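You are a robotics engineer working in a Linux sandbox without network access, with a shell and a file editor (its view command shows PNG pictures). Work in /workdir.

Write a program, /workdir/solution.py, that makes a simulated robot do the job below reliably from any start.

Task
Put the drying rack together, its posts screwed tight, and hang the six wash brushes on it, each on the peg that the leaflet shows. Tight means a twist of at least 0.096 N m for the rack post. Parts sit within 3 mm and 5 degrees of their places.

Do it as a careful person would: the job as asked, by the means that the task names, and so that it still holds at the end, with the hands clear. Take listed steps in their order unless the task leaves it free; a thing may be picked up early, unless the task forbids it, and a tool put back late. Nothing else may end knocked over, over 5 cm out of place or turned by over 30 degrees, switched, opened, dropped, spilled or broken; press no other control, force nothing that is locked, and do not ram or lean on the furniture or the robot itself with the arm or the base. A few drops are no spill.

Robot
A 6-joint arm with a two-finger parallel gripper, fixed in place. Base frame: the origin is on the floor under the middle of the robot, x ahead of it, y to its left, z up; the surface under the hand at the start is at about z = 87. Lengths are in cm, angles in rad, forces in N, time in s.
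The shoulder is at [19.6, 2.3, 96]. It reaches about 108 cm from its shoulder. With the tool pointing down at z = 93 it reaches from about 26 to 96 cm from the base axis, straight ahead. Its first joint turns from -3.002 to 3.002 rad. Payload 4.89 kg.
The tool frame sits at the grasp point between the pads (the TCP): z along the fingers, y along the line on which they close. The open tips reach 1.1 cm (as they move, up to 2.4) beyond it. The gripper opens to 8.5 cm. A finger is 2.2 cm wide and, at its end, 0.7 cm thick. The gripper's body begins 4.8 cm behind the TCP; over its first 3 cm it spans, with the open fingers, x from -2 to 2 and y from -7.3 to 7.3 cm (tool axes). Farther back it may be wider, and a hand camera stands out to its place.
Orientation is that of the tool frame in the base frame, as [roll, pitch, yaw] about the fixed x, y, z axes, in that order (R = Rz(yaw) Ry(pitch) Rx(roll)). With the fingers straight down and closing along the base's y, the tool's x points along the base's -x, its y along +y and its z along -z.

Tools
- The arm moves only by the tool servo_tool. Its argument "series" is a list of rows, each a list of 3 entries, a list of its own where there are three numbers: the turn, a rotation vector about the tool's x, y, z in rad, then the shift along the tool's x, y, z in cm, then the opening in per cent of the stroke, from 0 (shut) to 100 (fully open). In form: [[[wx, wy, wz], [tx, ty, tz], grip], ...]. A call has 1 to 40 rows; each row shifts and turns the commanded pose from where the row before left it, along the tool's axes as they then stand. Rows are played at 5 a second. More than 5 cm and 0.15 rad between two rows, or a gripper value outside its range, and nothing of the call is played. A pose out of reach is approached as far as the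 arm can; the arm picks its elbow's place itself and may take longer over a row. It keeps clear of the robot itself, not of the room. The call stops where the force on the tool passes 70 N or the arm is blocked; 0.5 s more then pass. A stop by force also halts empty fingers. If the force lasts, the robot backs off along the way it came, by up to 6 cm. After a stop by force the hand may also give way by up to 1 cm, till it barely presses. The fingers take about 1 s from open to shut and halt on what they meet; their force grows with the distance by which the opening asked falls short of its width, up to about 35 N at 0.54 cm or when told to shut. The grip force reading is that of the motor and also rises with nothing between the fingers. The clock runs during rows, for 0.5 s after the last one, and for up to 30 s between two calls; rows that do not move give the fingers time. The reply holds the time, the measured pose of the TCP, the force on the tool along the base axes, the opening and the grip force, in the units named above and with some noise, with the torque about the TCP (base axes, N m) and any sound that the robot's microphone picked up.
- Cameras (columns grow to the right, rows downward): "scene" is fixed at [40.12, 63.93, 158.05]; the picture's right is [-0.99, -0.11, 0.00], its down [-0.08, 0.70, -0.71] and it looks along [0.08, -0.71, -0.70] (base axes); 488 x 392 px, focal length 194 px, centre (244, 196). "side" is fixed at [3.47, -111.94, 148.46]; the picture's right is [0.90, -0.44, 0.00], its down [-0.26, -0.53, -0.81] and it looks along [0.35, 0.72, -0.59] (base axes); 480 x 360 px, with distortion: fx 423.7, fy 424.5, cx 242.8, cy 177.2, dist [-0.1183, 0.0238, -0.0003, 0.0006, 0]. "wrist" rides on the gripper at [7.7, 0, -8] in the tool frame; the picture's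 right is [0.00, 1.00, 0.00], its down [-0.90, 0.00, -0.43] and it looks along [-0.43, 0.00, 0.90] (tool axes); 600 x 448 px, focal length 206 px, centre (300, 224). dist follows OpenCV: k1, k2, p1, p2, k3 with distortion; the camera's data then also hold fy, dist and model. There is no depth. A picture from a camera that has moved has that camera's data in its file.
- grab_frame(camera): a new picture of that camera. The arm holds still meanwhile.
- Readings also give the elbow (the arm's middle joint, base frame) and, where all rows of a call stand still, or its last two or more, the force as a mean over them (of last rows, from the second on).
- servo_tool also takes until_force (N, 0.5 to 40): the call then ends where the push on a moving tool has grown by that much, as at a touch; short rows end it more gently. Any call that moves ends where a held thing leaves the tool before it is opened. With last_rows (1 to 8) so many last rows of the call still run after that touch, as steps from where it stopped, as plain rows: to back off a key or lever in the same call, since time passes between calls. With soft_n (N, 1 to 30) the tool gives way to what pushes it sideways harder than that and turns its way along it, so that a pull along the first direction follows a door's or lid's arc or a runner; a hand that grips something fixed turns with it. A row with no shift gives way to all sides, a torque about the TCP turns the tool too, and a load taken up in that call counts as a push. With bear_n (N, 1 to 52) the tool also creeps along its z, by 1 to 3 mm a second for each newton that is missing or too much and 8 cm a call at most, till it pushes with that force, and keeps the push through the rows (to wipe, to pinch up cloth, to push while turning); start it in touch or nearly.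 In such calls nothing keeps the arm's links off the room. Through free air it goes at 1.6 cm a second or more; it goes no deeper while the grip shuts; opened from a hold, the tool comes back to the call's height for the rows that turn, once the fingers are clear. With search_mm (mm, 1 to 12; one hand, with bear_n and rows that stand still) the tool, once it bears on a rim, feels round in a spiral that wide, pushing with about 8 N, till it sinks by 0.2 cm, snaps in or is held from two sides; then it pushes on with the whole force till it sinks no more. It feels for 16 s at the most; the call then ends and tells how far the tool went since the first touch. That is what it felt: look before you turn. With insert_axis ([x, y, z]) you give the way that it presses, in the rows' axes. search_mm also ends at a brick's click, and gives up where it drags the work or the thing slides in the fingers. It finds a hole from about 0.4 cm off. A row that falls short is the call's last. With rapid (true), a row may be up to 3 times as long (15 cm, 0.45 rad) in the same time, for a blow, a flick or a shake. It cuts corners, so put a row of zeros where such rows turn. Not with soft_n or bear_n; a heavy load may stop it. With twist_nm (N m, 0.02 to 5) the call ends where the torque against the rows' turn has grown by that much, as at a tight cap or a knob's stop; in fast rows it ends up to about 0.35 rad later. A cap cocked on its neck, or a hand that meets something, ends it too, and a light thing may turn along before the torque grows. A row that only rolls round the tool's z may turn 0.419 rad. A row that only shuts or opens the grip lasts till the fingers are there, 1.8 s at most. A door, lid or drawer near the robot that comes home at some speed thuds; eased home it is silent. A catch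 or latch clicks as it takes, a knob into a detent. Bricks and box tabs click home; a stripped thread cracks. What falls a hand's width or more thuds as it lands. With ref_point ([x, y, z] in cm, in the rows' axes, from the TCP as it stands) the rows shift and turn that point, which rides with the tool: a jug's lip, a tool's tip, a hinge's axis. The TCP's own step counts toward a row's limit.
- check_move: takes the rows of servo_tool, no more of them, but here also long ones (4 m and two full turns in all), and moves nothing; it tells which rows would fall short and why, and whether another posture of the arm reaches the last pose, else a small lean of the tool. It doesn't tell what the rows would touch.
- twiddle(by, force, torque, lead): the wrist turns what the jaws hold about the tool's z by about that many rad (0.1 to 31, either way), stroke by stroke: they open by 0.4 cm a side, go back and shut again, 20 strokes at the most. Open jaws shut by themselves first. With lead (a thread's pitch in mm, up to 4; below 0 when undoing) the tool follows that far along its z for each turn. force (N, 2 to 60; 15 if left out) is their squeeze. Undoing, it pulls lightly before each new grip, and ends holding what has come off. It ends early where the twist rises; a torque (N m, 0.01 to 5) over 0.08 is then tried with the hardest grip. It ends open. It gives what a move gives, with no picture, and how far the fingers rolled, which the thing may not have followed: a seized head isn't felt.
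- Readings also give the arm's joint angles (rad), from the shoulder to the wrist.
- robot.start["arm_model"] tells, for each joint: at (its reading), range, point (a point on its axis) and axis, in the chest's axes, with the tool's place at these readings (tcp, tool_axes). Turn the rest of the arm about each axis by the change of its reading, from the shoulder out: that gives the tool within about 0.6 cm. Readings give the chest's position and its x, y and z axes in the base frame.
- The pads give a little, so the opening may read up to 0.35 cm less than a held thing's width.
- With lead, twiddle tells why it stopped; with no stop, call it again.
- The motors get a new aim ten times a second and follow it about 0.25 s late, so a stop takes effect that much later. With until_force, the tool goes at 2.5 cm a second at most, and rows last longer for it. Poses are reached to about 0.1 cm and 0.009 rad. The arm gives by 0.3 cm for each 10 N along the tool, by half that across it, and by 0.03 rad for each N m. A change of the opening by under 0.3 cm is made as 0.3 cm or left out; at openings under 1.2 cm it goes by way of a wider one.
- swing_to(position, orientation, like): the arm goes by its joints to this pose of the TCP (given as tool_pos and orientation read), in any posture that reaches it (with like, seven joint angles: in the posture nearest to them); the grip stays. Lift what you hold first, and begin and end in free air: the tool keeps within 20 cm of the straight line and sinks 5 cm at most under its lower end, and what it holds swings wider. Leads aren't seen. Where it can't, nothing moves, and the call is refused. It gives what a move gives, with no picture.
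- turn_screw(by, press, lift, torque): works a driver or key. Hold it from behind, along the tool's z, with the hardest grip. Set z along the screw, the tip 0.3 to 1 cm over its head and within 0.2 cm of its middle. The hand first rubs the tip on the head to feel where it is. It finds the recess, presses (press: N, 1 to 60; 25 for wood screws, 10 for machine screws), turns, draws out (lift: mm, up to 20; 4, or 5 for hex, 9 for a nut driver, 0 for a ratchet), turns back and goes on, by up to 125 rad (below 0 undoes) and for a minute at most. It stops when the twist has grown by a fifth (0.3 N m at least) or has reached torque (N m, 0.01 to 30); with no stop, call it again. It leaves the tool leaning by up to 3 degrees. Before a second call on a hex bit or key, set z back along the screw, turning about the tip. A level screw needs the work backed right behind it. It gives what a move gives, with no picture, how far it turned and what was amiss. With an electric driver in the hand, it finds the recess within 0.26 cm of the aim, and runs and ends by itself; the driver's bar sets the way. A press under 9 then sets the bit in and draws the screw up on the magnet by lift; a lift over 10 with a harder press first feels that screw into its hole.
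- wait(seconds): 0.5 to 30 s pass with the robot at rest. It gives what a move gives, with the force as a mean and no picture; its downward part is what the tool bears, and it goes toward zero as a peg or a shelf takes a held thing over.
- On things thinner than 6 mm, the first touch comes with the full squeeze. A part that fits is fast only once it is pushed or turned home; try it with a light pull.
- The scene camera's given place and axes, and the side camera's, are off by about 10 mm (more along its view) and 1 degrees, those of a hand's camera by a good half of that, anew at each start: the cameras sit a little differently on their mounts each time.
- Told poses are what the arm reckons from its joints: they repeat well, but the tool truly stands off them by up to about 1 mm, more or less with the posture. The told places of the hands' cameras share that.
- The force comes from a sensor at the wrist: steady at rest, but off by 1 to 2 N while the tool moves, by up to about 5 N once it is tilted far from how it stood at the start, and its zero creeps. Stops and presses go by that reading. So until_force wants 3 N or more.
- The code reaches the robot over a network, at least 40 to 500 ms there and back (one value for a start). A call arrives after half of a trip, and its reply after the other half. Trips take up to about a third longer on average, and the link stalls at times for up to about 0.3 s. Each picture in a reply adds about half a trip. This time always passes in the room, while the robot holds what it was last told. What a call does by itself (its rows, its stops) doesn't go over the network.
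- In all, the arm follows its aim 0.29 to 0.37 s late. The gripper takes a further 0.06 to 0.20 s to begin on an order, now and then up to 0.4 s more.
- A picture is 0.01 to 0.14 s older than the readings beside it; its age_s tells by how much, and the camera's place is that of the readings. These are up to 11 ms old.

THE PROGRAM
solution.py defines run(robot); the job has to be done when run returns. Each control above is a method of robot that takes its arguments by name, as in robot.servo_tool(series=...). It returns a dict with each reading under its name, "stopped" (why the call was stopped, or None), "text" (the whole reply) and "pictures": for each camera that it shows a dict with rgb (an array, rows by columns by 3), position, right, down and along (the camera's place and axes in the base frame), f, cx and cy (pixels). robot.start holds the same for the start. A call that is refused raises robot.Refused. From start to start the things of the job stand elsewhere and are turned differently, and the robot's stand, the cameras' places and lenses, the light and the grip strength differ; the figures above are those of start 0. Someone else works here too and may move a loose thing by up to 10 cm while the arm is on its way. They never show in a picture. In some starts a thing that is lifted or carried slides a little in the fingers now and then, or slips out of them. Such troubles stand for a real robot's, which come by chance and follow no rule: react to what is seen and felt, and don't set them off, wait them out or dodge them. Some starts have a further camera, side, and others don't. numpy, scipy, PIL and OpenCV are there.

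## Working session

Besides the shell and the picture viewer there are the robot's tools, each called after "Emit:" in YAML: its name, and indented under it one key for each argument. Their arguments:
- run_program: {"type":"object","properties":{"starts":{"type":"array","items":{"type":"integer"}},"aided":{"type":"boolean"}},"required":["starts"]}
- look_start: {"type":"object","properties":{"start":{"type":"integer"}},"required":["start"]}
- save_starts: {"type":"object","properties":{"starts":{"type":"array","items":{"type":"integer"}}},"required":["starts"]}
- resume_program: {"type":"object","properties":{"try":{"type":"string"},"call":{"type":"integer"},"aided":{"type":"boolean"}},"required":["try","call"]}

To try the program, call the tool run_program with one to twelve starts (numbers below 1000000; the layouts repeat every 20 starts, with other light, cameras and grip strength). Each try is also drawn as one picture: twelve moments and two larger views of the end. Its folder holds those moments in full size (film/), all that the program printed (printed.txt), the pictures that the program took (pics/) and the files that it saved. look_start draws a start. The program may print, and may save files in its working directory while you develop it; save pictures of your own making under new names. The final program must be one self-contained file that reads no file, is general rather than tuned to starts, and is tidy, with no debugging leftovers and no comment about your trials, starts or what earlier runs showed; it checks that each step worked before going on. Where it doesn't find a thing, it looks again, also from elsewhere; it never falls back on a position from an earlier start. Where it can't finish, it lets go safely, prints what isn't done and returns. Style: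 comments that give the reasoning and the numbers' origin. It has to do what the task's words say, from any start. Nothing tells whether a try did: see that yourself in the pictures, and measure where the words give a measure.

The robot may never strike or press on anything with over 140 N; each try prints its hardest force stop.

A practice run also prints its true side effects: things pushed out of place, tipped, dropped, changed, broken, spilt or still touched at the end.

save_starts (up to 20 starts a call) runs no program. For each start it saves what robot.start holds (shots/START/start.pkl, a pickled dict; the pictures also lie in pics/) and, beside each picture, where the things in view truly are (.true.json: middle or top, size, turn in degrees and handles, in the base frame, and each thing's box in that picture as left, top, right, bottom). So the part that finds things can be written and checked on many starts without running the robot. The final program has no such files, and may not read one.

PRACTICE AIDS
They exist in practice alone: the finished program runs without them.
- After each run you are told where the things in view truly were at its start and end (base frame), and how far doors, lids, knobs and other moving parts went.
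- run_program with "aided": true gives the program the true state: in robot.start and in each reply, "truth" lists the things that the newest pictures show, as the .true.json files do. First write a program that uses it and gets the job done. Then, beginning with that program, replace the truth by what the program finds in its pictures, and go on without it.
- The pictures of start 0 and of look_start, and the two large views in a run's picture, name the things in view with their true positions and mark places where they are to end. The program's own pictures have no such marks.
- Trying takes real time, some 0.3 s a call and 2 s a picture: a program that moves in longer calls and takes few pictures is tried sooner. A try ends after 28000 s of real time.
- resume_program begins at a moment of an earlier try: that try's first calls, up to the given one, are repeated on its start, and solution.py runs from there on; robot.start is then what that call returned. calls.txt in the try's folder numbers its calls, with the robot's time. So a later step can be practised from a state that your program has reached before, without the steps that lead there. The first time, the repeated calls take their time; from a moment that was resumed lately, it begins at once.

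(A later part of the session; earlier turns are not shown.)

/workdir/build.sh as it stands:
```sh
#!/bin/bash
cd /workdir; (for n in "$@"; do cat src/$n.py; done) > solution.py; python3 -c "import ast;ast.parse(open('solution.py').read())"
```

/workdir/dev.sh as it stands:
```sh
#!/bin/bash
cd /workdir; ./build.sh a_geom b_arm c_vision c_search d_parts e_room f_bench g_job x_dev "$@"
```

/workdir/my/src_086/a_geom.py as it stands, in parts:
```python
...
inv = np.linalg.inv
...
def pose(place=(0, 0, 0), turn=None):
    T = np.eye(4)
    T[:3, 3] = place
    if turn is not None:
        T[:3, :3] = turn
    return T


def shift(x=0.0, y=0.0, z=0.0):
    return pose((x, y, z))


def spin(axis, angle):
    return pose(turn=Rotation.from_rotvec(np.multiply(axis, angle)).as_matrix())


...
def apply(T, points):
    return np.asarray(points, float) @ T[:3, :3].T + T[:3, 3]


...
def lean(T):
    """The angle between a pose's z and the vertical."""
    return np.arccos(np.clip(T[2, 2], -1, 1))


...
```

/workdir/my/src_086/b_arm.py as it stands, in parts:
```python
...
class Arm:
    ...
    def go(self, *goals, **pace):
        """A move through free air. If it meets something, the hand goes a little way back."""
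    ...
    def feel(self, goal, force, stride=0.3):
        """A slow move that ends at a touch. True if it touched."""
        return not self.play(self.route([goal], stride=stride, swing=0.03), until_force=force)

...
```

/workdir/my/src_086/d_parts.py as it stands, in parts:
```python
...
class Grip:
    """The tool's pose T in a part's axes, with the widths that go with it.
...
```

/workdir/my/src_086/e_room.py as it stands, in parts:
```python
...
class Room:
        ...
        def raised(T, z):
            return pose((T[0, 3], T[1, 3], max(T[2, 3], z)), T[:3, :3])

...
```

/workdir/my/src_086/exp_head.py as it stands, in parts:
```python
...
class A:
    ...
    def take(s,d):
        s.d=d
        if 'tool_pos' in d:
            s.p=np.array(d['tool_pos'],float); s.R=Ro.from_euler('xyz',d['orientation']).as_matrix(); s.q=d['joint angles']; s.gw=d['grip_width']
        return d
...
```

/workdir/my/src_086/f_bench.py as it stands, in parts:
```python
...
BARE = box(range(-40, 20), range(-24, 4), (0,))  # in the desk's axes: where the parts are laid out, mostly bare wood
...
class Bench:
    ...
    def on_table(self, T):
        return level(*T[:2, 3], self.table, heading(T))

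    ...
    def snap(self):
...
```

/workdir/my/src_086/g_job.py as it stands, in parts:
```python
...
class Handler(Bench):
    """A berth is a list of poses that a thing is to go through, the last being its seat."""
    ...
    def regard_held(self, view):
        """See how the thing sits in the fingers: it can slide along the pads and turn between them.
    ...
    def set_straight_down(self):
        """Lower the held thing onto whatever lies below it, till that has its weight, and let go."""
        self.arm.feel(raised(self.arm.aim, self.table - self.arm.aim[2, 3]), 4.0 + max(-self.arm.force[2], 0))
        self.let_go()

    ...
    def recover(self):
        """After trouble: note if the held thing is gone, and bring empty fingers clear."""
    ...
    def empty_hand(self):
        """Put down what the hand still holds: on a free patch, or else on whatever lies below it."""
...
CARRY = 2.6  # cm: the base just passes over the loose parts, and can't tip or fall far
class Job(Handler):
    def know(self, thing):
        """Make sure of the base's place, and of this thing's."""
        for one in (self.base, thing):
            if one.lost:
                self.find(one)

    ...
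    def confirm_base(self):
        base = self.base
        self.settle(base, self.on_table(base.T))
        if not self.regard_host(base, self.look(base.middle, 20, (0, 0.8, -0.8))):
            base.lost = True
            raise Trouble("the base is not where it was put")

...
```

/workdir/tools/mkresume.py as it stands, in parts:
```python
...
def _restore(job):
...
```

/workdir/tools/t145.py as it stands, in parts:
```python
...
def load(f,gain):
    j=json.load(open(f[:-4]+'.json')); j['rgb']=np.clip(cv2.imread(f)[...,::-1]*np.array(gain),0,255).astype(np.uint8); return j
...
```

```bash
cd /workdir && cat tools/log.py tools/sheet.py tools/mkresume.py src/z_res.py src/y21.py; ls tools
```

```text
from dev import *
L=load('a_geom','b_arm','c_vision','c_search','d_parts','e_room','f_bench','g_job'); globals().update(L)
class Fake:
    def __init__(s,start): s.start=start
def open_log(run,start=None):
    import re
    run=glob.glob('/workdir/runs/%s*'%run)[0]
    G=pickle.load(open(run+'/log.pkl','rb'))
    n=int(re.search(r'start(\d+)',run).group(1))%20
    job=Job(Fake(pickle.load(open('/workdir/shots/%d/start.pkl'%n,'rb'))))
    job.lens=Lens(G[0]['told']); job.G=G
    if int(run.split('/')[-1][:3])<=18:
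        D=shift(z=-.05)
        for g in G:
            g['desk']=D@g['desk']; st=[]
            for k,(T,lost,seat) in enumerate(g['state']):
                if T is not None and seat is None and k!=g['held']: T=D@T
                if seat is not None: seat=shift(z=-.05 if k>=6 else .05)@seat
                st.append((T,lost,seat))
            g['state']=st
    return job
def view_of(job,n):
    g=job.G[n]
    v=View(dict(rgb=cv2.imdecode(g['jpg'],1),f=g['f'],cx=g['centre'][0]+.5,cy=g['centre'][1]+.5),g['hand'],g['width'],job.lens); v.n=n; v.truth=g['truth']
    return v
def restore(job,n):
    g=job.G[n]
    job.lens.mount=g['mount']; job.lens.doubt_px=g['doubt_px']; job.desk=g['desk']; job.fixtures=list(g['fixtures'])
    for t,(T,lost,seat) in zip(job.things,g['state']): t.T,t.lost,t.seat=T,lost,seat
    job.held=job.things[g['held']] if g['held'] is not None else None; job.hold=g['hold']
    if g['grip']:
        job.grip=Grip((0,0,0),1,1); vars(job.grip).update(g['grip'])
    job.arm.T=g['hand'].copy(); job.arm.aim=g['hand'].copy(); job.arm.width=g['width']
    return view_of(job,n)
def show(job,v,things,**k):
    return draw(L,v.behind([]),[],**k) if not things else _show(job,v,things,**k)
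def _show(job,view,things,k=3,pad=20,label=None,gamma=1,crop=True):
    im=cv2.resize(np.clip(255*(view.rgb[:,:,::-1]/255)**gamma,0,255).astype(np.uint8),None,fx=k,fy=k,interpolation=cv2.INTER_CUBIC); allp=[]
    for th in things:
        th,T=th if isinstance(th,tuple) else (th,th.T)
        v=view.behind(job.blocks(th,*[o for o in job.things if o.lost]))
        t=Trace(th.part.edges,T,v,3)
        if not t.count: continue
        o,s=t.nearest(0.7); allp.append(t.uv)
        for p,oo,ss in zip(t.uv,o,s):
            cv2.circle(im,tuple(np.rint(((p+0.5)*k-0.5)*8).astype(int)),7,(0,255,0) if abs(oo)<0.6 and ss>0.3 else (255,0,255),-1,cv2.LINE_AA,3)
    if crop and allp:
        p=np.vstack(allp); a=np.maximum(p.min(0)-pad,0).astype(int)*k; b=(p.max(0)+pad).astype(int)*k
        im=im[a[1]:b[1],a[0]:b[0]].copy()
    cv2.putText(im,label or 'v%d'%view.n,(5,18),0,.55,(0,255,255),2)
    return im
import sys,glob,json
from PIL import Image, ImageDraw
run=glob.glob('/workdir/runs/%s*'%sys.argv[1])[0]; a,b=int(sys.argv[2]),int(sys.argv[3])
fs=sorted(glob.glob(run+'/pics/*_wrist.png'))
num=lambda f:int(f.split('/')[-1][:3])
sel=[f for f in fs if a<=num(f)<=b]
W=4
im=Image.new('RGB',(400*W,299*((len(sel)+W-1)//W)))
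for i,f in enumerate(sel):
    t=Image.open(f).resize((400,299)); d=ImageDraw.Draw(t); j=json.load(open(f[:-4]+'.json'))
    d.text((4,4),'%d %s'%(num(f),[round(v,1) for v in j['position']]),fill=(255,255,0))
    im.paste(t,(400*(i%W),299*(i//W)))
im.save(sys.argv[4]); print([num(f) for f in fs])
"""mkresume.py RUN CALL body.py : writes src/z_res.py, which restores the job's state as of that call"""
import sys,glob,pickle,base64
run=glob.glob('/workdir/runs/%s*'%sys.argv[1])[0]; call=int(sys.argv[2])
G=pickle.load(open(run+'/log.pkl','rb'))
after=[g for g in G if g['call']>call]; g=after[0] if after else G[-1]
first=[h for h in G if all(s[0] is not None for s in h['state'])][0]
keep={k:g[k] for k in ('told','mount','doubt_px','desk','fixtures','state')}; keep['first']=first['state']
keep={k:pickle.loads(pickle.dumps(v)) for k,v in keep.items()}
def plain(v):
    import numpy as np
    if isinstance(v,np.ndarray): return {'a':v.round(6).tolist()}
    if isinstance(v,(list,tuple)): return [plain(x) for x in v]
    if isinstance(v,np.bool_): return bool(v)
    return v
open('/workdir/src/z_res.py','w').write('''

def _un(v):
    return np.array(v['a']) if isinstance(v, dict) else [_un(x) for x in v] if isinstance(v, list) else v
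_S = {k: _un(v) for k, v in %r.items()}
def _restore(job):
    job.lens = Lens(_S['told']); job.lens.mount = _S['mount']; job.lens.doubt_px = _S['doubt_px']
    job.desk = _S['desk']; job.fixtures = [tuple(b) for b in _S['fixtures']]
    for t, (T, lost, seat) in zip(job.things, _S['first']):
        if t in job.brushes: job.settle(t, T)
        t.T = T
    for twins in (job.dishes, job.posts): twins.sort(key=lambda t: t.middle @ job.desk[:3, 0])
    for t, (T, lost, seat) in zip(job.things, _S['state']):
        t.T, t.lost, t.seat = T, lost, seat; t.tight = t in job.posts and seat is not None
'''%{k:plain(v) for k,v in keep.items()})


def _un(v):
    return np.array(v['a']) if isinstance(v, dict) else [_un(x) for x in v] if isinstance(v, list) else v
_S = {k: _un(v) for k, v in {'told': {'a': [[-0.000541, -0.902419, -0.430859, 7.61863], [1.0, -0.000473, -0.000265, -0.106573], [3.6e-05, -0.430859, 0.902419, -7.955013], [0.0, 0.0, 0.0, 1.0]]}, 'mount': {'a': [[0.006096, -0.898708, -0.438505, 7.7581], [0.999943, 0.001629, 0.010562, -0.162855], [-0.008778, -0.438545, 0.898666, -7.954004], [0.0, 0.0, 0.0, 1.0]]}, 'doubt_px': 4, 'desk': {'a': [[0.124391, 0.992233, 0.0, 78.798287], [-0.992233, 0.124391, 0.0, -24.354885], [0.0, 0.0, 1.0, 86.999412], [0.0, 0.0, 0.0, 1.0]]}, 'fixtures': [[{'a': [[0.124391, 0.992233, 0.0, 82.76722], [-0.992233, 0.124391, 0.0, -23.857323], [0.0, 0.0, 1.0, 61.999412], [0.0, 0.0, 0.0, 1.0]]}, {'a': [200.0, 36.0, 25.0]}], [{'a': [[0.124391, 0.992233, 0.0, 122.456554], [-0.992233, 0.124391, 0.0, -18.881702], [0.0, 0.0, 1.0, 136.999412], [0.0, 0.0, 0.0, 1.0]]}, {'a': [200.0, 16.0, 50.0]}], [{'a': [[0.124391, 0.597141, -0.792433, 103.424552], [-0.992233, 0.07486, -0.099343, -21.267633], [0.0, 0.798636, 0.601815, 95.356701], [0.0, 0.0, 0.0, 1.0]]}, {'a':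 [27.0, 18.0, 10.0]}], [{'a': [[0.124391, 0.992233, 0.0, 91.857269], [-0.992233, 0.124391, 0.0, 16.0836], [0.0, 0.0, 1.0, 96.099412], [0.0, 0.0, 0.0, 1.0]]}, {'a': [16.5, 12.012278, 9.1]}]], 'state': [[{'a': [[-0.124391, -0.992233, 0.0, 78.798287], [0.992233, -0.124391, 0.0, -24.354885], [0.0, 0.0, 1.0, 86.999412], [0.0, 0.0, 0.0, 1.0]]}, False, None], [{'a': [[0.999999, 0.001232, -0.0, 75.907171], [-0.001232, 0.999999, 0.0, -3.038581], [0.0, -0.0, 1.0, 88.199412], [0.0, 0.0, 0.0, 1.0]]}, False, None], [{'a': [[0.999999, 0.001059, -0.0, 76.308062], [-0.001059, 0.999999, -0.0, 3.350835], [0.0, 0.0, 1.0, 88.199412], [0.0, 0.0, 0.0, 1.0]]}, False, None], [{'a': [[0.062301, -0.998057, -0.0, 76.145479], [0.998057, 0.062301, 0.0, 0.19408], [-0.0, -0.0, 1.0, 86.999412], [0.0, 0.0, 0.0, 1.0]]}, False, None], [{'a': [[-0.046793, -0.998905, -0.0, 67.825823], [0.998905, -0.046793, -0.0, -20.4464], [0.0, -0.0, 1.0, 86.999412], [0.0, 0.0, 0.0, 1.0]]}, False, None], [{'a': [[-0.000877, -1.0, -0.0, 67.751572], [1.0, -0.000877, -0.0, -36.368276], [0.0, -0.0, 1.0, 86.999412], [0.0, 0.0, 0.0, 1.0]]}, False, None], [{'a': [[-0.165679, 0.98618, 0.0, 59.502778], [-0.98618, -0.165679, 0.0, -26.21032], [0.0, 0.0, 1.0, 86.999412], [0.0, 0.0, 0.0, 1.0]]}, False, None], [{'a': [[0.994769, -0.102146, 0.0, 67.14782], [0.102146, 0.994769, 0.0, 1.612459], [-0.0, -0.0, 1.0, 88.549412], [0.0, 0.0, 0.0, 1.0]]}, False, None], [{'a': [[0.9949, -0.100864, 0.0, 65.939204], [0.100864, 0.9949, 0.0, 13.885094], [-0.0, -0.0, 1.0, 88.549412], [0.0, 0.0, 0.0, 1.0]]}, False, None], [{'a': [[0.994526, -0.104486, 0.0, 67.990114], [0.104486, 0.994526, -0.0, -6.534546], [-0.0, 0.0, 1.0, 88.549412], [0.0, 0.0, 0.0, 1.0]]}, False, None], [{'a': [[0.994461, -0.105108, 0.0, 66.344085], [0.105108, 0.994461, -0.0, 9.845676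], [-0.0, 0.0, 1.0, 88.549412], [0.0, 0.0, 0.0, 1.0]]}, False, None], [{'a': [[0.994053, -0.108896, 0.0, 67.646013], [0.108896, 0.994053, 0.0, -2.386337], [-0.0, 0.0, 1.0, 88.549412], [0.0, 0.0, 0.0, 1.0]]}, False, None], [{'a': [[0.995213, -0.097732, 0.0, 66.730416], [0.097732, 0.995213, 0.0, 5.633553], [-0.0, -0.0, 1.0, 88.549412], [0.0, 0.0, 0.0, 1.0]]}, False, None]], 'first': [[{'a': [[-0.124391, -0.992233, 0.0, 78.798287], [0.992233, -0.124391, 0.0, -24.354885], [0.0, 0.0, 1.0, 86.999412], [0.0, 0.0, 0.0, 1.0]]}, False, None], [{'a': [[0.999999, 0.001232, -0.0, 75.907171], [-0.001232, 0.999999, 0.0, -3.038581], [0.0, -0.0, 1.0, 88.199412], [0.0, 0.0, 0.0, 1.0]]}, False, None], [{'a': [[0.999999, 0.001059, -0.0, 76.308062], [-0.001059, 0.999999, -0.0, 3.350835], [0.0, 0.0, 1.0, 88.199412], [0.0, 0.0, 0.0, 1.0]]}, False, None], [{'a': [[0.062301, -0.998057, -0.0, 76.145479], [0.998057, 0.062301, 0.0, 0.19408], [-0.0, -0.0, 1.0, 86.999412], [0.0, 0.0, 0.0, 1.0]]}, False, None], [{'a': [[-0.046793, -0.998905, -0.0, 67.825823], [0.998905, -0.046793, -0.0, -20.4464], [0.0, -0.0, 1.0, 86.999412], [0.0, 0.0, 0.0, 1.0]]}, False, None], [{'a': [[-0.000877, -1.0, -0.0, 67.751572], [1.0, -0.000877, -0.0, -36.368276], [0.0, -0.0, 1.0, 86.999412], [0.0, 0.0, 0.0, 1.0]]}, False, None], [{'a': [[-0.165679, 0.98618, 0.0, 59.502778], [-0.98618, -0.165679, 0.0, -26.21032], [0.0, 0.0, 1.0, 86.999412], [0.0, 0.0, 0.0, 1.0]]}, False, None], [{'a': [[0.994769, -0.102146, 0.0, 67.14782], [0.102146, 0.994769, 0.0, 1.612459], [-0.0, -0.0, 1.0, 88.549412], [0.0, 0.0, 0.0, 1.0]]}, False, None], [{'a': [[0.9949, -0.100864, 0.0, 65.939204], [0.100864, 0.9949, 0.0, 13.885094], [-0.0, -0.0, 1.0, 88.549412], [0.0, 0.0, 0.0, 1.0]]}, False, None], [{'a': [[0.994526, -0.104486, 0.0, 67.990114], [0.104486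, 0.994526, -0.0, -6.534546], [-0.0, 0.0, 1.0, 88.549412], [0.0, 0.0, 0.0, 1.0]]}, False, None], [{'a': [[0.994461, -0.105108, 0.0, 66.344085], [0.105108, 0.994461, -0.0, 9.845676], [-0.0, 0.0, 1.0, 88.549412], [0.0, 0.0, 0.0, 1.0]]}, False, None], [{'a': [[0.994053, -0.108896, 0.0, 67.646013], [0.108896, 0.994053, 0.0, -2.386337], [-0.0, 0.0, 1.0, 88.549412], [0.0, 0.0, 0.0, 1.0]]}, False, None], [{'a': [[0.995213, -0.097732, 0.0, 66.730416], [0.097732, 0.995213, 0.0, 5.633553], [-0.0, -0.0, 1.0, 88.549412], [0.0, 0.0, 0.0, 1.0]]}, False, None]]}.items()}
def _restore(job):
    job.lens = Lens(_S['told']); job.lens.mount = _S['mount']; job.lens.doubt_px = _S['doubt_px']
    job.desk = _S['desk']; job.fixtures = [tuple(b) for b in _S['fixtures']]
    for t, (T, lost, seat) in zip(job.things, _S['first']):
        if t in job.brushes: job.settle(t, T)
        t.T = T
    for twins in (job.dishes, job.posts): twins.sort(key=lambda t: t.middle @ job.desk[:3, 0])
    for t, (T, lost, seat) in zip(job.things, _S['state']):
        t.T, t.lost, t.seat = T, lost, seat; t.tight = t in job.posts and seat is not None


def _work(self):
    _restore(self); self.bare = apply(self.desk, BARE)
    self.base.lost = True
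    self.base.T = self.desk @ shift(y=-1)
    self.arm.fingers(2.5); self.recover()
    for _ in range(2):
        self.assemble(); self.attempt("inspect", self.inspect)
        if all(t.seat is not None for t in [*self.dishes, *self.posts, self.rail, *self.brushes]): break
    print('missing', [t.part.name for t in [*self.dishes, *self.posts, self.rail, *self.brushes] if t.seat is None])
Job.work = _work
ba0.py
ba1.py
c.py
cal.pkl
crop.py
data.py
dev.py
dry.py
drysum.sh
e1.py
e2.py
e3.py
e4.py
e5.py
e70.py
e71.py
e72.py
ed.py
layouts.py
log.py
mkresume.py
model.py
montage0.py
ortho.py
replay.py
sheet.py
t1.py
t10.py
t100.py
t101.py
t102.py
t103.py
t104.py
t105.py
t106.py
t107.py
t108.py
t109.py
t11.py
t110.py
t111.py
t112.py
t113.py
t114.py
t115.py
t116.py
t117.py
t118.py
t119.py
t12.py
t120.py
t121.py
t122.py
t123.py
t124.py
t125.py
t126.py
t127.py
t128.py
t129.py
t13.py
t13.txt
t130.py
t131.py
t132.py
t14.py
t140.py
t141.py
t142.py
t143.py
t144.py
t145.py
t146.py
t15.py
t150.py
t151.py
t16.py
t17.py
t18.py
t19.py
t2.py
t20.py
t21.py
t22.py
t23.py
t24.py
t25.py
t26.py
t3.py
t30.py
t31.py
t32.py
t33.py
t34.py
t35.py
t36.py
t37.py
t38.py
t39.py
t4.py
t40.py
t41.py
t42.py
t43.py
t44.py
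t45.py
t46.py
t47.py
t48.py
t49.py
t5.py
t50.py
t51.py
t52.py
t53.py
t54.py
t55.py
t56.py
t57.py
t58.py
t59.py
t6.py
t60.py
t61.py
t62.py
t63.py
t64.py
t65.py
t66.py
t67.py
t68.py
t69.py
t7.py
t70.py
t71.py
t72.py
t73.py
t74.py
t75.py
t76.py
t77.py
t78.py
t79.py
t8.py
t80.py
t81.py
t82.py
t83.py
t84.py
t85.py
t86.py
t87.py
t88.py
t89.py
t9.py
t90.py
t91.py
t92.py
t93.py
t94.py
t95.py
t96.py
t97.py
t98.py
t99.py
t_082.py
tidy.sh
v1.py
v2.py
v3.py
v4.py
z.py
```

```bash
cd /workdir && head -c 1500 runs/087_start519/calls.txt; echo; sed -n 36,42p runs/087_start519/calls.txt | cut -c1-400; cat > tools/t160.py <<'E'
import sys,glob,pickle,numpy as np
from scipy.spatial.transform import Rotation
np.set_printoptions(precision=3,suppress=True,linewidth=200)
for run in sys.argv[1:]:
    for d in sorted(glob.glob('/workdir/runs/%s*'%run)):
        try: G=pickle.load(open(d+'/log.pkl','rb'))
        except Exception: continue
        rows=[]
        for n,g in enumerate(G[:-1]):
            if g['held']==0:
                h=G[n+1]['hold']  # hold after regard
                B=g['hand']@np.linalg.inv(h)
                rv=Rotation.from_matrix(h[:3,:3]).apply([0,0,1])
                rows.append((n,g['call'],'tcp in base',h[:3,3],'tool z in base',rv,'up',(np.linalg.inv(B)[:3,:3]@[0,0,1]).round(3),'w',g['width']))
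        if rows:
            print(d)
            for r in rows[:40]: print('  ',*r)
E
python3 tools/t160.py 087
```

```text
1 2.2 s servo_tool
2 2.3 s grab_frame
3 6.0 s servo_tool
4 6.1 s grab_frame
5 9.6 s servo_tool
6 9.7 s grab_frame
7 13.7 s servo_tool
8 13.8 s grab_frame
9 20.3 s servo_tool
10 20.4 s grab_frame
11 26.6 s servo_tool
12 26.7 s grab_frame
13 31.1 s servo_tool
14 31.2 s grab_frame
15 36.5 s servo_tool
16 36.6 s grab_frame
17 40.4 s servo_tool
18 40.5 s grab_frame
19 44.6 s servo_tool
20 44.7 s grab_frame
21 48.3 s servo_tool
22 49.9 s servo_tool
23 53.2 s servo_tool
24 54.5 s servo_tool
25 57.5 s servo_tool
26 57.6 s grab_frame
27 60.5 s servo_tool
28 60.6 s grab_frame
29 63.5 s servo_tool
30 63.6 s grab_frame
31 85.2 s servo_tool
32 88.2 s servo_tool
33 88.3 s grab_frame
34 89.9 s servo_tool
35 92.1 s servo_tool
36 93.7 s servo_tool
37 95.2 s servo_tool
38 95.3 s grab_frame
39 99.1 s servo_tool
40 100.7 s servo_tool
41 102.7 s servo_tool
42 104.9 s servo_tool
43 105.0 s grab_frame
44 109.0 s servo_tool
45 109.1 s grab_frame
46 113.2 s servo_tool
47 113.3 s grab_frame
48 117.3 s servo_tool
49 117.4 s grab_frame
50 124.8 s servo_tool
51 124.9 s grab_frame
52 126.5 s servo_tool
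53 128.7 s servo_tool
54 130.2 s servo_tool
55 131.8 s servo_tool
56 131.9 s grab_frame
57 134.5 s servo_tool
58 134.6 s grab_frame
59 139.8 s servo_tool
60 141.3 s servo_tool
61 143.1 s servo_tool
62 149.2 s servo_tool
63 149.3 s grab_frame
64 153.2 s servo_tool
65 153.3 s grab_frame
66 159.5 s servo_tool
67 159.6 s grab_frame
68 163.6 s servo_tool
69 163.7 s grab_frame
70 172.5 s servo_tool
71 172.6 s gra
36 93.7 s servo_tool
37 95.2 s servo_tool
38 95.3 s grab_frame
39 99.1 s servo_tool
40 100.7 s servo_tool
41 102.7 s servo_tool
42 104.9 s servo_tool
/workdir/runs/087_start519
   14 38 tcp in base [-0.026 -1.236  3.909] tool z in base [-0.003  0.103 -0.995] up [-0.001 -0.113  0.994] w 0.47
   20 56 tcp in base [ 0.078 -1.223  3.876] tool z in base [-0.003  0.089 -0.996] up [ 0.003 -0.095  0.995] w 0.47
   21 58 tcp in base [ 0.141 -2.074  4.016] tool z in base [-0.01   0.511 -0.859] up [ 0.006 -0.436  0.9  ] w 0.47
   27 76 tcp in base [-0.036 -1.23   3.909] tool z in base [-0.     0.109 -0.994] up [ 0.001 -0.111  0.994] w 0.47
   33 94 tcp in base [ 0.075 -1.066  3.794] tool z in base [-0.001  0.031 -1.   ] up [ 0.004 -0.022  1.   ] w 0.47
   34 96 tcp in base [ 0.08  -1.136  3.83 ] tool z in base [-0.001  0.067 -0.998] up [ 0.009 -0.036  0.999] w 0.47
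   35 98 tcp in base [ 0.106 -1.197  3.86 ] tool z in base [-0.003  0.1   -0.995] up [ 0.003 -0.032  0.999] w 0.47
   36 100 tcp in base [ 0.136 -1.269  3.655] tool z in base [-0.008  0.286 -0.958] up [ 0.014 -0.184  0.983] w 0.47
   42 118 tcp in base [-0.009 -1.298  3.847] tool z in base [-0.005  0.115 -0.993] up [ 0.004 -0.126  0.992] w 0.47
   48 136 tcp in base [ 0.029 -0.973  3.776] tool z in base [ 0.001  0.015 -1.   ] up [-0.003 -0.02   1.   ] w 0.47
   49 138 tcp in base [ 0.025 -0.994  3.765] tool z in base [-0.002  0.048 -0.999] up [ 0.002 -0.036  0.999] w 0.47
   50 140 tcp in base [-0.005 -1.028  3.792] tool z in base [-0.     0.074 -0.997] up [-0.005 -0.03   1.   ] w 0.47
   51 142 tcp in base [-0.08  -1.929  4.331] tool z in base [-0.013  0.276 -0.961] up [ 0.02  -0.198  0.98 ] w 0.51
   57 160 tcp in base [-0.04  -1.133  3.865] tool z in base [-0.003  0.073 -0.997] up [-0.008 -0.082  0.997] w 0.47
   58 162 tcp in base [-0.04  -1.133  3.865] tool z in base [-0.003  0.073 -0.997] up [-0.006  0.002  1.   ] w 0.51
   64 180 tcp in base [ 0.058 -1.178  3.882] tool z in base [-0.001  0.085 -0.996] up [ 0.001 -0.091  0.996] w 0.47
   65 182 tcp in base [ 0.149 -1.747  4.14 ] tool z in base [-0.044  0.346 -0.937] up [ 0.05  -0.262  0.964] w 0.51
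   71 200 tcp in base [-0.05  -1.475  3.824] tool z in base [-0.002  0.166 -0.986] up [ 0.005 -0.177  0.984] w 0.47
   77 218 tcp in base [ 0.06  -1.103  3.853] tool z in base [ 0.     0.073 -0.997] up [ 0.005 -0.077  0.997] w 0.47
   78 220 tcp in base [ 0.136 -1.63   4.073] tool z in base [-0.047  0.335 -0.941] up [ 0.053 -0.265  0.963] w 0.51
   86 242 tcp in base [-0.033 -1.247  3.902] tool z in base [-0.003  0.105 -0.994] up [ 0.001 -0.11   0.994] w 0.47
   92 260 tcp in base [ 0.023 -1.097  3.762] tool z in base [ 0.001  0.076 -0.997] up [-0.005 -0.073  0.997] w 0.47
   93 262 tcp in base [ 0.064 -1.367  3.87 ] tool z in base [-0.     0.203 -0.979] up [ 0.004 -0.128  0.992] w 0.47
   99 280 tcp in base [-0.036 -1.156  3.886] tool z in base [-0.     0.106 -0.994] up [-0.    -0.107  0.994] w 0.47
   105 298 tcp in base [ 0.066 -1.148  3.845] tool z in base [ 0.     0.078 -0.997] up [ 0.003 -0.076  0.997] w 0.47
   106 300 tcp in base [ 0.066 -1.148  3.845] tool z in base [ 0.     0.078 -0.997] up [0.003 0.004 1.   ] w 0.51
   112 318 tcp in base [-0.049 -1.193  3.904] tool z in base [ 0.002  0.086 -0.996] up [-0.005 -0.094  0.996] w 0.47
   113 320 tcp in base [-0.049 -1.193  3.904] tool z in base [ 0.002  0.086 -0.996] up [-0.001  0.     1.   ] w 0.51
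   119 338 tcp in base [ 0.061 -1.101  3.923] tool z in base [ 0.003  0.079 -0.997] up [ 0.005 -0.081  0.997] w 0.47
   120 340 tcp in base [ 0.246 -1.582  4.089] tool z in base [-0.056  0.335 -0.941] up [ 0.066 -0.258  0.964] w 0.51
   126 358 tcp in base [-0.044 -1.203  3.887] tool z in base [ 0.001  0.085 -0.996] up [-0.002 -0.089  0.996] w 0.47
   127 360 tcp in base [-0.054 -1.699  4.91 ] tool z in base [-0.036  0.29  -0.956] up [ 0.035 -0.209  0.977] w 0.51
   133 378 tcp in base [ 0.007 -1.111  3.777] tool z in base [ 0.005  0.077 -0.997] up [-0.001 -0.074  0.997] w 0.47
   134 380 tcp in base [-0.179 -1.754  4.164] tool z in base [ 0.018  0.258 -0.966] up [-0.013 -0.183  0.983] w 0.47
   140 398 tcp in base [-0.041 -1.21   3.815] tool z in base [-0.001  0.082 -0.997] up [ 0.002 -0.09   0.996] w 0.47
   141 400 tcp in base [-0.04  -1.624  4.385] tool z in base [-0.003  0.267 -0.964] up [-0.002 -0.189  0.982] w 0.51
   147 418 tcp in base [ 0.025 -1.105  3.772] tool z in base [ 0.005  0.077 -0.997] up [ 0.001 -0.076  0.997] w 0.47
   148 420 tcp in base [ 0.082 -1.54   3.899] tool z in base [-0.018  0.255 -0.967] up [ 0.026 -0.174  0.984] w 0.47
   156 442 tcp in base [-0.034 -1.279  3.91 ] tool z in base [-0.002  0.112 -0.994] up [-0.001 -0.116  0.993] w 0.47
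   162 460 tcp in base [ 0.053 -1.043  3.864] tool z in base [ 0.001  0.072 -0.997] up [ 0.003 -0.068  0.998] w 0.47
```

```bash
cd /workdir && python3 tools/mkresume.py 087 30 && cat > src/y22.py <<'E'


def _work(self):
    _restore(self); self.bare = apply(self.desk, BARE)
    base = self.base
    F = spin(Z, np.pi / 2)
    def G(corner, z, a, flip):
        # corner: y of the finger's hindmost edge at the base's top
        yc = corner - (2.0 - z) * np.tan(abs(a)) - 1.1 * np.cos(a)
        return Grip((yc, 0, z), 0.44, 2.5, a, flip, clear=4.0, frame=F)
    out = []
    for corner, z, a in TRIALS:
        g = G(corner, z, a, 0.0)
        try:
            self.know(base)
            self.take(base, [], [g])
            print('tool z in base', g.T[:3, 2])
            start = self.on_table(self.arm.T @ inv(self.hold)); h0 = self.hold.copy()
            tl = []; ff = self.arm.reply['finger_force']
            for k in range(4):
                self.arm.go(raised(start, CARRY) @ shift(y=1.5 * (k % 2)) @ h0, stride=1.0, swing=0.08)
                if k: self.robot.wait(seconds=2)
                self.regard_held(self.snap())
                tl.append(round(float(lean(base.T)), 3))
                if tl[-1] > 0.25: break
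            out.append((corner, z, a, ff, g.T[:3, 2].round(2).tolist(), tl))
            self.set_straight_down()
            self.confirm_base()
        except Trouble as t:
            out.append((corner, z, a, str(t)))
            self.recover(); self.empty_hand()
    for o in out: NOTES.append(str(o))
Job.work = _work
TRIALS = [(0.13, 1.42, 0), (0.3, 1.42, 0), (0.3, 1.34, 0), (0.3, 1.36, 0.2), (0.3, 1.36, 0.35), (0.3, 1.36, 0.5), (0.3, 1.36, 0.1)]
E
./dev.sh z_res y22 && sed -n 1,128p src/e_room.py && sed -n 1,95p src/a_geom.py
```

```text
# ---------------------------------------------------------------------------------------------
# Keeping clear: the arm is a set of spheres, what stands about is a set of boxes.
# ---------------------------------------------------------------------------------------------
# The robot's own camera mast and its head, triangulated in pictures of the scene camera. The
# mast is 4 cm thick, and the arm refuses to come within 1.5 cm of it.
MAST = [block((-13.2, -20.4, 80), (-6.2, -13.4, 160)), block((-11, -21, 151), (3, -7, 162))]
PAST_MAST = -1.78  # rad: with the first joint over this, the elbow passes beside the mast


def hand_spheres(width):
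    """Rows of x, y, z and radius, in the tool's axes: fingers, links, body and camera."""
    half, tip = width / 2, tip_reach(width)
    finger = [(x, half + 0.4, tip - back, 0.42) for x in (-0.75, 0, 0.75) for back in (0.38, 1.2)]
    finger += [(x, half + 0.65, tip - 1.45, 0.6) for x in (-0.4, 0.4)]  # the rib on its back
    finger += [(0, half + 1.0, tip - 2.6, 1.2), (0, half + 1.5, tip - 4.5, 1.8),
               (0, half / 2 + 3.0, -4.6, 2.2), (0, 4.3, -7.0, 2.5)]
    body = [(0, 0, -7.6, 3.0), (0, 0, -11.0, 4.2), (0, 0, -15.0, 4.2), (0, 0, -19.0, 4.5),
            (8.3, 0, -9.3, 2.9), (5.0, 0, -11.5, 2.2)]
    return np.vstack([finger, np.multiply(finger, (1, -1, 1, 1)), body])


def frame_points(blocks):
    """Spheres of no size over the boxes' edges and faces: they stand for a part that moves."""
    points = np.vstack([apply(middle, box(*[np.linspace(-h, h, 2 + int(2 * h / 1.7)) for h in half]))
                        for middle, half in blocks])
    return np.c_[points, np.zeros(len(points))]


class Room:
    """Gaps between the arm, with what it holds, and a set of boxes, the first being the table."""

    MARGINS = (1.2, 0.55)  # cm, wished for and least: rows cut corners, and places are known only so well

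    def __init__(self, arm, blocks, load=None, width=None):
        self.arm = arm
        self.reserve = 0.0  # rad that the joints keep in hand, beyond the least
        blocks = blocks + MAST
        self.into = np.array([inv(middle) for middle, _ in blocks])
        self.half = np.array([half for _, half in blocks])
        self.hand = hand_spheres(arm.width if width is None else width)
        if load is not None:
            self.hand = np.vstack([self.hand, load])

    def distances(self, spheres):
        """The gap from each box to the nearest of these spheres."""
        out = np.abs(spheres[:, :3] @ self.into[:, :3, :3].transpose(0, 2, 1)
                     + self.into[:, None, :3, 3]) - self.half[:, None]
        return (norm(np.maximum(out, 0), axis=2) + np.minimum(out.max(2), 0) - spheres[:, 3]).min(1)

    def grounded(self, T, z):
        """The pose moved up or down till the lowest point of the hand and its load is at height z."""
        return shift(z=z - (apply(T, self.hand[:, :3])[:, 2] - self.hand[:, 3]).min()) @ T

    def gaps(self, T):
        """The gap to each box and the joint angles; None for a pose that the arm can't take, or
        only with its elbow or its wrist all but straight."""
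        q = self.arm.chain.joints(T)
        if q is None or min(self.arm.chain.spare(q) - 0.03, q[2] - 0.28, abs(np.sin(q[4])) - 0.15) < self.reserve:
            return None, None
        hand = np.c_[apply(T, self.hand[:, :3]), self.hand[:, 3]]
        return self.distances(np.vstack([hand, self.arm.chain.spheres(T, q)])), q

    def gap(self, *poses):
        """The least gap at these poses; far below zero if one of them is out of reach. The table
        is known to within 0.1 cm, so any gap to it counts as ample."""
        least = np.inf
        for T in poses:
            gaps = self.gaps(T)[0]
            if gaps is None or gaps[0] < 0:
                return -100.0
            least = min(least, gaps[1:].min())
        return least

    def passes(self, start, goal, least):
        last = self.arm.chain.joints(start)
        for T in self.arm.way(start, goal, stride=1.2, swing=0.08):
            gaps, q = self.gaps(T)
            if gaps is None or (gaps < least).any() or (last is not None and np.abs(q - last).max() > 0.5):
                return False
            last = q
        return True

    def path(self, start, goal, heights, stations):
        """The shortest clear way: straight, or backing off, rising and passing by a station."""
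        here, there = self.gaps(start)[0], self.gaps(goal)[0]
        if there is None or there.min() < -0.1:
            return None
        # The hand may leave, or come to, a box that is nearer than the margin, but no nearer.
        nearest = there if here is None else np.minimum(here, there)
        nearest[-len(MAST):] = np.minimum(nearest[-len(MAST):], 0.15)  # its boxes include a margin

        def raised(T, z):
            return pose((T[0, 3], T[1, 3], max(T[2, 3], z)), T[:3, :3])

        ways = []
        for z, back, fore in itertools.product([0, *heights], (0, 6), (0, 6)):
            leave, come = start @ shift(z=-back), goal @ shift(z=-fore)
            a, b = raised(leave, z), raised(come, z)
            middles = [[], [pose(a[:3, 3], b[:3, :3])], [pose(b[:3, 3], a[:3, :3])]]
            for x, y in stations:
                spot = (x, y, max(a[2, 3], b[2, 3]))
                middles.append([pose(spot, a[:3, :3]), pose(spot, b[:3, :3])])
            ways += [[start, leave, a, *middle, b, come, goal] for middle in middles]
        ways = [[start] + [b for a, b in zip(way, way[1:]) if not np.allclose(a, b)] for way in ways]
        ways.sort(key=lambda way: sum(apart(a, b) + 2.0 for a, b in zip(way, way[1:])))
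        known = {}

        def clear(a, b, margin):
            key = a.tobytes(), b.tobytes(), margin
            if key not in known:
                known[key] = self.passes(a, b, np.minimum(nearest, margin) - 0.15)
            return known[key]

        return next((way[1:] or [goal] for margin in self.MARGINS for way in ways
                     if all(clear(a, b, margin) for a, b in zip(way, way[1:]))), None)


def hand_turn(side, tilt=0.0):
    """Fingers down with the camera toward the heading `side`, then tipped toward the camera."""
    return spin(Z, side) @ spin(Y, -tilt) @ DOWN


def gaze(mount, target, turn, distance):
    """The tool's pose that shows the target 15 degrees over the picture's middle, off the fingers."""
    sight = apply(mount, distance * np.array([0, -np.sin(0.26), np.cos(0.26)]))
    return pose(np.asarray(target) - turn[:3, :3] @ sight, turn[:3, :3])
"""Build the drying rack and hang its six brushes, by the wrist camera and by touch.

The steps are the leaflet's: the dishes into the base, the posts screwed tight, the rail onto the
posts, and the brushes onto its pegs. Each part is known by its edges and its colour, and is found
by fitting these to pictures; the first pictures, of the base, also tell where the camera truly
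sits on the hand. Before a part goes in, one picture shows it in the fingers together with its
seat; another shows afterwards that it is there. A step that fails, as when a part slips or has
been moved, is begun again from what is then seen.
"""
import copy
import itertools

import cv2
import numpy as np
from scipy.linalg import eigh
from scipy.ndimage import gaussian_filter1d, gaussian_gradient_magnitude, maximum_filter, maximum_filter1d
from scipy.optimize import least_squares
from scipy.spatial.transform import Rotation

# ---------------------------------------------------------------------------------------------
# Poses: 4 x 4 matrices, cm and rad.
# ---------------------------------------------------------------------------------------------
X, Y, Z = np.eye(3)
inv = np.linalg.inv
norm = np.linalg.norm


def pose(place=(0, 0, 0), turn=None):
    T = np.eye(4)
    T[:3, 3] = place
    if turn is not None:
        T[:3, :3] = turn
    return T


def shift(x=0.0, y=0.0, z=0.0):
    return pose((x, y, z))


def spin(axis, angle):
    return pose(turn=Rotation.from_rotvec(np.multiply(axis, angle)).as_matrix())


def nudge(step):
    """The small move given as three shifts and a rotation vector."""
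    return pose(step[:3], Rotation.from_rotvec(step[3:]).as_matrix())


def step_between(A, B):
    """The step, in A's axes, for which A @ nudge(step) is B."""
    D = inv(A) @ B
    return np.r_[D[:3, 3], Rotation.from_matrix(D[:3, :3]).as_rotvec()]


def apply(T, points):
    return np.asarray(points, float) @ T[:3, :3].T + T[:3, 3]


def unit(v):
    return v / np.maximum(norm(v, axis=-1, keepdims=True), 1e-9)


def wrap(angle):
    return (angle + np.pi) % (2 * np.pi) - np.pi


def heading(T):
    return np.arctan2(T[1, 0], T[0, 0])


def level(x, y, z, yaw):
    return shift(x, y, z) @ spin(Z, yaw)


def bearing(v):
    return np.arctan2(v[1], v[0])


def apart(A, B):
    return norm(A[:3, 3] - B[:3, 3])


def lean(T):
    """The angle between a pose's z and the vertical."""
    return np.arccos(np.clip(T[2, 2], -1, 1))


def block(low, high, T=np.eye(4)):
    """A box between two corners in T's axes, as its middle's pose and its half sizes."""
    low, high = np.array(low, float), np.array(high, float)
    return T @ pose((low + high) / 2), (high - low) / 2


# Fingers straight down, with the camera on the side of the x axis.
DOWN = spin(X, np.pi)
```

Emit:
resume_program:
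  try: "087_start519"
  call: 30

```text
start 519: the program ran to its end; ended at 287 s after 118 calls; force stops 0; side effects: none; picture: runs/088_start519/film.png
truly, at the start (base frame, cm): drying rack base middle [50.1, -58.6, 88.6], turned 91.0 degrees; drip dish middle [37.6, -54.5, 87.8], turned -62.0 degrees; drip dish middle [36.0, -68.5, 87.8], turned -63.0 degrees; peg rail middle [26.5, -64.5, 87.8], turned -92.0 degrees; red wash brush middle [33.2, -36.8, 88.5], turned -84.0 degrees; yellow wash brush middle [32.1, -24.5, 88.5], turned -84.0 degrees; green wash brush middle [34.5, -44.9, 88.5], turned -84.0 degrees; blue wash brush middle [32.9, -28.5, 88.5], turned -84.0 degrees; white wash brush middle [34.5, -40.7, 88.5], turned -84.0 degrees; black wash brush middle [33.8, -32.6, 88.5], turned -84.0 degrees; rack post middle [48.3, -29.8, 97.6], turned -99.0 degrees; rack post middle [47.3, -36.1, 97.6], turned -99.0 degrees; lid middle [62.0, -29.0, 103.7], turned 180.0 degrees; glass storage jar middle [62.0, -29.0, 95.2], turned 180.0 degrees; post holder middle [47.8, -32.9, 88.1], turned -99.0 degrees; brush rest middle [34.2, -34.6, 87.6], turned -84.0 degrees
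truly, at the end (base frame, cm): drying rack base middle [48.6, -58.7, 88.6], turned 91.0 degrees; drip dish middle [37.6, -54.5, 87.8], turned -62.0 degrees; drip dish middle [36.0, -68.5, 87.8], turned -63.0 degrees; peg rail middle [26.5, -64.5, 87.8], turned -92.0 degrees; red wash brush middle [33.2, -36.8, 88.5], turned -84.0 degrees; yellow wash brush middle [32.1, -24.5, 88.5], turned -84.0 degrees; green wash brush middle [34.5, -44.9, 88.5], turned -84.0 degrees; blue wash brush middle [32.9, -28.5, 88.5], turned -84.0 degrees; white wash brush middle [34.5, -40.7, 88.5], turned -84.0 degrees; black wash brush middle [33.8, -32.6, 88.5], turned -84.0 degrees; rack post middle [48.3, -29.8, 97.6], turned -99.0 degrees; rack post middle [47.3, -36.1, 97.6], turned -99.0 degrees; drying rack leaflet middle [67.2, -61.5, 100.3], turned -90.0 degrees; art cupboard drawer middle [42.6, -55.0, 73.9], slid to 0.0 (shut 0.0, open 44.5); dropper middle [40.0, -83.0, 87.7], turned -160.0 degrees; post holder middle [47.8, -32.9, 88.1], turned -99.0 degrees
truly, parts that move: art cupboard drawer slides from 0 (shut) to 445 (open) mm: 0 at the start, 0 to 0 on the way, 0 at the end
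 0.3] M [0.02, -0.03, 0.0] ff 0.1 w 2.5  
    #118 servo t287 6  [48.49, -58.75, 96.4] F [0.0, -0.9, -0.6] M [0.13, 0.01, 0.01] ff 0.1 w 2.5  
                                                                                                                                                                                                                                                                                                                                                                                                                                                                                                                                                                                                                                                                                                                                                                                                                                                                                                                                                                                                                                                                                                                                                                                                                                                                                                                                                                                                                                                                                                                                                                                                                                                                                                                                                                                                                                                                                                                                                                            
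(0.13, 1.42, 0, 19.2, [0.0, -0.0, -1.0], [0.466])
(0.3, 1.42, 0, 19.6, [0.0, -0.0, -1.0], [0.019, 0.067, 0.097, 0.114])
(0.3, 1.34, 0, 19.6, [0.0, -0.0, -1.0], [0.015, 0.056, 0.079, 0.095])
(0.3, 1.36, 0.2, 'it slipped out of the fingers')
(0.3, 1.36, 0.35, 'it slipped out of the fingers')
(0.3, 1.36, 0.5, 'it slipped out of the fingers')
(0.3, 1.36, 0.1, 19.6, [0.0, -0.1, -1.0], [0.097, 0.467])
(0.3, 1.36, 0.1, 'it slipped out of the fingers')
cpu 32
```

```bash
cd /workdir && cat > src/y22.py <<'E'


def _work(self):
    _restore(self); self.bare = apply(self.desk, BARE)
    base = self.base
    F = spin(Z, np.pi / 2)
    out = []
    shut = Handler.shut_hand
    for push, floor, flip in TRIALS:
        g = Grip((-0.97, 0, 1.42), 0.44, 2.5, 0, flip, clear=4.0, frame=F)
        def shut2(self, thing, grip):
            note = []
            if floor is not None:
                z0 = self.arm.T[2, 3]
                self.arm.feel(raised(self.arm.aim, -0.6), 3.0, stride=0.1)
                note.append(round(self.arm.T[2, 3] - z0, 2))
                self.arm.go(raised(self.arm.T, floor))
            if push:
                self.arm.go(pose(push * thing.T[:3, 1]) @ self.arm.aim, stride=0.2)
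                thing.T = pose(max(push - 0.24, 0) * thing.T[:3, 1]) @ thing.T
            note.append(self.arm.force.tolist())
            shut(self, thing, grip)
            out.append(note)
        Handler.shut_hand = shut2
        try:
            self.know(base)
            self.take(base, [], [g])
            start = self.on_table(self.arm.T @ inv(self.hold)); h0 = self.hold.copy()
            tl = []; ff = self.arm.reply['finger_force']
            for k in range(6):
                self.arm.go(raised(start, CARRY) @ shift(y=1.5 * (k % 2)) @ h0, stride=1.0, swing=0.08)
                if k: self.robot.wait(seconds=2)
                self.regard_held(self.snap())
                tl.append(round(float(lean(base.T)), 3))
                if tl[-1] > 0.25: break
            out.append((push, floor, flip, ff, self.hold[:3, 3].round(2).tolist(), tl))
            self.arm.go(raised(start, CARRY) @ h0, stride=1.0, swing=0.08)
            self.set_straight_down()
            self.confirm_base()
        except Trouble as t:
            out.append((push, floor, flip, str(t)))
            self.recover(); self.empty_hand()
    for o in out: NOTES.append(str(o))
Job.work = _work
TRIALS = [(0.24, None, 0), (0.4, None, 0), (0.4, 0.05, 0), (0.4, 0.15, 0), (0.6, 0.1, 0), (0.4, None, np.pi), (0.4, 0.1, np.pi), (0.0, 0.1, 0)]
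E
./dev.sh z_res y22; grep -n "def tip_reach" -A6 src/*.py
```

```text
src/c_vision.py:127:def tip_reach(width):
src/c_vision.py-128-    """How far the finger tips stand beyond the TCP: they swing on 5.7 cm links."""
src/c_vision.py-129-    return -3.25 + np.sqrt(5.65 ** 2 - min(max(width / 2 - 0.6, -0.6), 3.7) ** 2)
src/c_vision.py-130-
src/c_vision.py-131-
src/c_vision.py-132-def gripper_blocks(width):
src/c_vision.py-133-    """Convex blocks, in the tool's axes, that cover what the camera sees of the gripper."""
```

Emit:
resume_program:
  try: "087_start519"
  call: 30

```text
start 519: the program ran to its end; ended at 420 s after 203 calls; force stops 0; side effects: none; picture: runs/089_start519/film.png
truly, at the start (base frame, cm): drying rack base middle [50.1, -58.6, 88.6], turned 91.0 degrees; drip dish middle [37.6, -54.5, 87.8], turned -62.0 degrees; drip dish middle [36.0, -68.5, 87.8], turned -63.0 degrees; peg rail middle [26.5, -64.5, 87.8], turned -92.0 degrees; red wash brush middle [33.2, -36.8, 88.5], turned -84.0 degrees; yellow wash brush middle [32.1, -24.5, 88.5], turned -84.0 degrees; green wash brush middle [34.5, -44.9, 88.5], turned -84.0 degrees; blue wash brush middle [32.9, -28.5, 88.5], turned -84.0 degrees; white wash brush middle [34.5, -40.7, 88.5], turned -84.0 degrees; black wash brush middle [33.8, -32.6, 88.5], turned -84.0 degrees; rack post middle [48.3, -29.8, 97.6], turned -99.0 degrees; rack post middle [47.3, -36.1, 97.6], turned -99.0 degrees; lid middle [62.0, -29.0, 103.7], turned 180.0 degrees; glass storage jar middle [62.0, -29.0, 95.2], turned 180.0 degrees; post holder middle [47.8, -32.9, 88.1], turned -99.0 degrees; brush rest middle [34.2, -34.6, 87.6], turned -84.0 degrees
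truly, at the end (base frame, cm): drying rack base middle [49.6, -58.6, 88.6], turned 92.0 degrees; drip dish middle [37.6, -54.5, 87.8], turned -62.0 degrees; drip dish middle [36.0, -68.5, 87.8], turned -63.0 degrees; peg rail middle [26.5, -64.5, 87.8], turned -92.0 degrees; red wash brush middle [33.2, -36.8, 88.5], turned -84.0 degrees; yellow wash brush middle [32.1, -24.5, 88.5], turned -84.0 degrees; green wash brush middle [34.5, -44.9, 88.5], turned -84.0 degrees; blue wash brush middle [32.9, -28.5, 88.5], turned -84.0 degrees; white wash brush middle [34.5, -40.7, 88.5], turned -84.0 degrees; black wash brush middle [33.8, -32.6, 88.5], turned -84.0 degrees; rack post middle [48.3, -29.8, 97.6], turned -99.0 degrees; rack post middle [47.3, -36.1, 97.6], turned -99.0 degrees; drying rack leaflet middle [67.2, -61.5, 100.3], turned -90.0 degrees; dropper middle [40.0, -83.0, 87.7], turned -160.0 degrees; art cupboard drawer middle [42.6, -55.0, 73.9], slid to 0.0 (shut 0.0, open 44.5); post holder middle [47.8, -32.9, 88.1], turned -99.0 degrees
truly, parts that move: art cupboard drawer slides from 0 (shut) to 445 (open) mm: 0 at the start, 0 to 0 on the way, 0 at the end
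                                                                                                                                                                                                                                                                                                                                                                                                                                                                                                                                                                                                                                                                                                                                                                                                                                                                                                                                                                                                                                                                                                                                                                                                                                                                                                                                                                                                                                                                                                                                                                                                                                                                                  
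[[0.1, 0.1, 0.4]]
(0.24, None, 0, 19.9, [-0.03, -1.14, 3.94], [0.023, 0.081, 0.119, 0.139, 0.147, 0.155])
[[4.7, -1.1, 0.3]]
(0.4, None, 0, 19.5, [-0.05, -1.83, 4.08], [0.019, 0.121, 0.465])
[np.float64(-0.09), [6.4, -0.3, 0.5]]
(0.4, 0.05, 0, 19.3, [0.01, -0.82, 3.71], [0.029, 0.03, 0.03, 0.031, 0.032, 0.031])
[np.float64(-0.11), [3.8, -0.1, -0.1]]
(0.4, 0.15, 0, 19.3, [-0.02, -1.81, 4.07], [0.015, 0.101, 0.466])
[np.float64(-0.15), [5.7, 0.2, 0.4]]
(0.6, 0.1, 0, 19.5, [0.01, -0.8, 3.74], [0.012, 0.024, 0.024, 0.025, 0.026, 0.026])
[[5.4, -0.7, 0.5]]
(0.4, None, 3.141592653589793, 19.3, [0.02, -1.91, 4.11], [0.024, 0.128, 0.471])
[np.float64(-0.18), [4.4, -0.5, 0.0]]
(0.4, 0.1, 3.141592653589793, 19.1, [0.08, -0.95, 3.86], [0.012, 0.027, 0.027, 0.052, 0.079, 0.096])
[np.float64(-0.17), [-0.5, -0.1, 0.2]]
(0.0, 0.1, 0, 19.5, [-0.07, -1.99, 4.01], [0.11, 0.453])
cpu 47
```

```bash
cd /workdir && sed -i 's/^TRIALS = .*/TRIALS = [(0.55, 0.0, 0), (0.55, 0.0, np.pi), (0.55, -0.06, 0), (0.55, -0.06, np.pi), (0.55, 0.05, 0), (0.55, 0.05, np.pi), (0.0, 0.0, 0), (0.0, -0.06, np.pi), (0.55, 0.0, 0), (0.55, 0.0, np.pi)]/' src/y22.py && sed -i 's/start = self.on_table(self.arm.T @ inv(self.hold)); h0/start = self.on_table(self.arm.T @ inv(self.hold)) @ shift(y=-push * 0.5); h0/' src/y22.py && ./dev.sh z_res y22; grep -n "servo" runs/089_start519/printed.txt | sed -n 38,56p | cut -c1-200
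```

```text
158:    #59 servo t163 4  [50.65, -58.52, 93.3] F [0.0, 0.0, -9.8] M [0.02, -0.08, -0.01] ff 19.5 w 0.47  
170:    #61 servo t165 3  [49.17, -58.51, 93.27] F [-0.3, 0.0, -9.8] M [0.0, -0.16, 0.01] ff 18.8 w 0.47  
183:    #64 servo t170 3  [50.61, -58.52, 93.3] F [-0.9, 0.1, -10.1] M [-0.03, -0.24, 0.0] ff 19.6 w 0.47  
196:    #67 servo t176 3  [49.17, -58.54, 93.32] F [-0.3, 0.2, -9.9] M [-0.01, -0.17, 0.0] ff 19.3 w 0.47  
209:    #70 servo t180 3  [50.66, -58.44, 93.29] F [-1.0, 0.2, -9.7] M [-0.03, -0.25, 0.0] ff 19.3 w 0.47  
222:    #73 servo t186 3  [49.19, -58.53, 93.32] F [0.1, 0.5, -9.7] M [-0.06, -0.11, -0.02] ff 19.1 w 0.47  
235:    #76 servo t191 3  [50.72, -58.56, 93.3] F [-0.6, -0.4, -9.9] M [0.05, -0.16, 0.0] ff 19.2 w 0.47  
236:    #77 servo t194 23 {'until_force': np.float64(13.9)} [50.78, -58.55, 90.78] F [-0.3, 0.1, -7.2] M [-0.02, -0.08, 0.01] ff 19.5 w 0.47 stopped in row 13: the force on the tool changed by as much
237:    #78 servo t196 2  [50.75, -58.51, 90.84] F [2.1, -0.3, 1.6] M [0.02, -0.11, -0.01] ff 0.1 w 2.5  
238:    #79 servo t197 5  [50.7, -58.46, 94.76] F [0.3, 0.5, -0.2] M [-0.08, 0.03, -0.02] ff 0.2 w 2.5  
239:    #80 servo t200 9  [52.94, -62.44, 99.87] F [-0.3, -0.2, 0.0] M [0.02, -0.05, -0.02] ff 0.1 w 2.5  
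244:    #82 servo t203 9  [50.86, -58.51, 94.81] F [0.1, 0.1, 0.7] M [-0.01, 0.01, 0.03] ff 0.0 w 2.5  
247:    #84 servo t205 3  [50.88, -58.45, 93.82] F [-0.3, -0.1, 0.8] M [-0.01, -0.01, 0.01] ff 0.0 w 2.5  
248:    #85 servo t207 8 {'until_force': 6.0} [50.95, -58.5, 90.8] F [-0.4, -0.1, 0.7] M [0.03, -0.05, 0.02] ff 0.1 w 2.5  
249:    #86 servo t209 7 {'until_force': 3.0} [50.96, -58.5, 90.69] F [-0.1, -0.1, 0.7] M [0.02, -0.01, 0.01] ff 0.0 w 2.5 stopped in row 5: the force on the tool changed by as much as was aske 
250:    #87 servo t210 2  [50.97, -58.47, 90.86] F [-0.3, 0.0, -0.2] M [0.0, -0.05, 0.0] ff 0.0 w 2.5  
251:    #88 servo t212 4  [50.7, -58.45, 90.84] F [3.8, -0.1, -0.1] M [0.06, -0.13, -0.07] ff 0.2 w 2.5  
252:    #89 servo t213 2  [50.61, -58.55, 90.89] F [2.2, -1.4, 0.8] M [0.01, -0.02, -0.03] ff 19.3 w 0.47  
253:    #90 servo t215 4  [50.51, -58.47, 93.43] F [-0.2, 0.1, -10.1] M [-0.01, -0.13, -0.02] ff 19.3 w 0.47  
```

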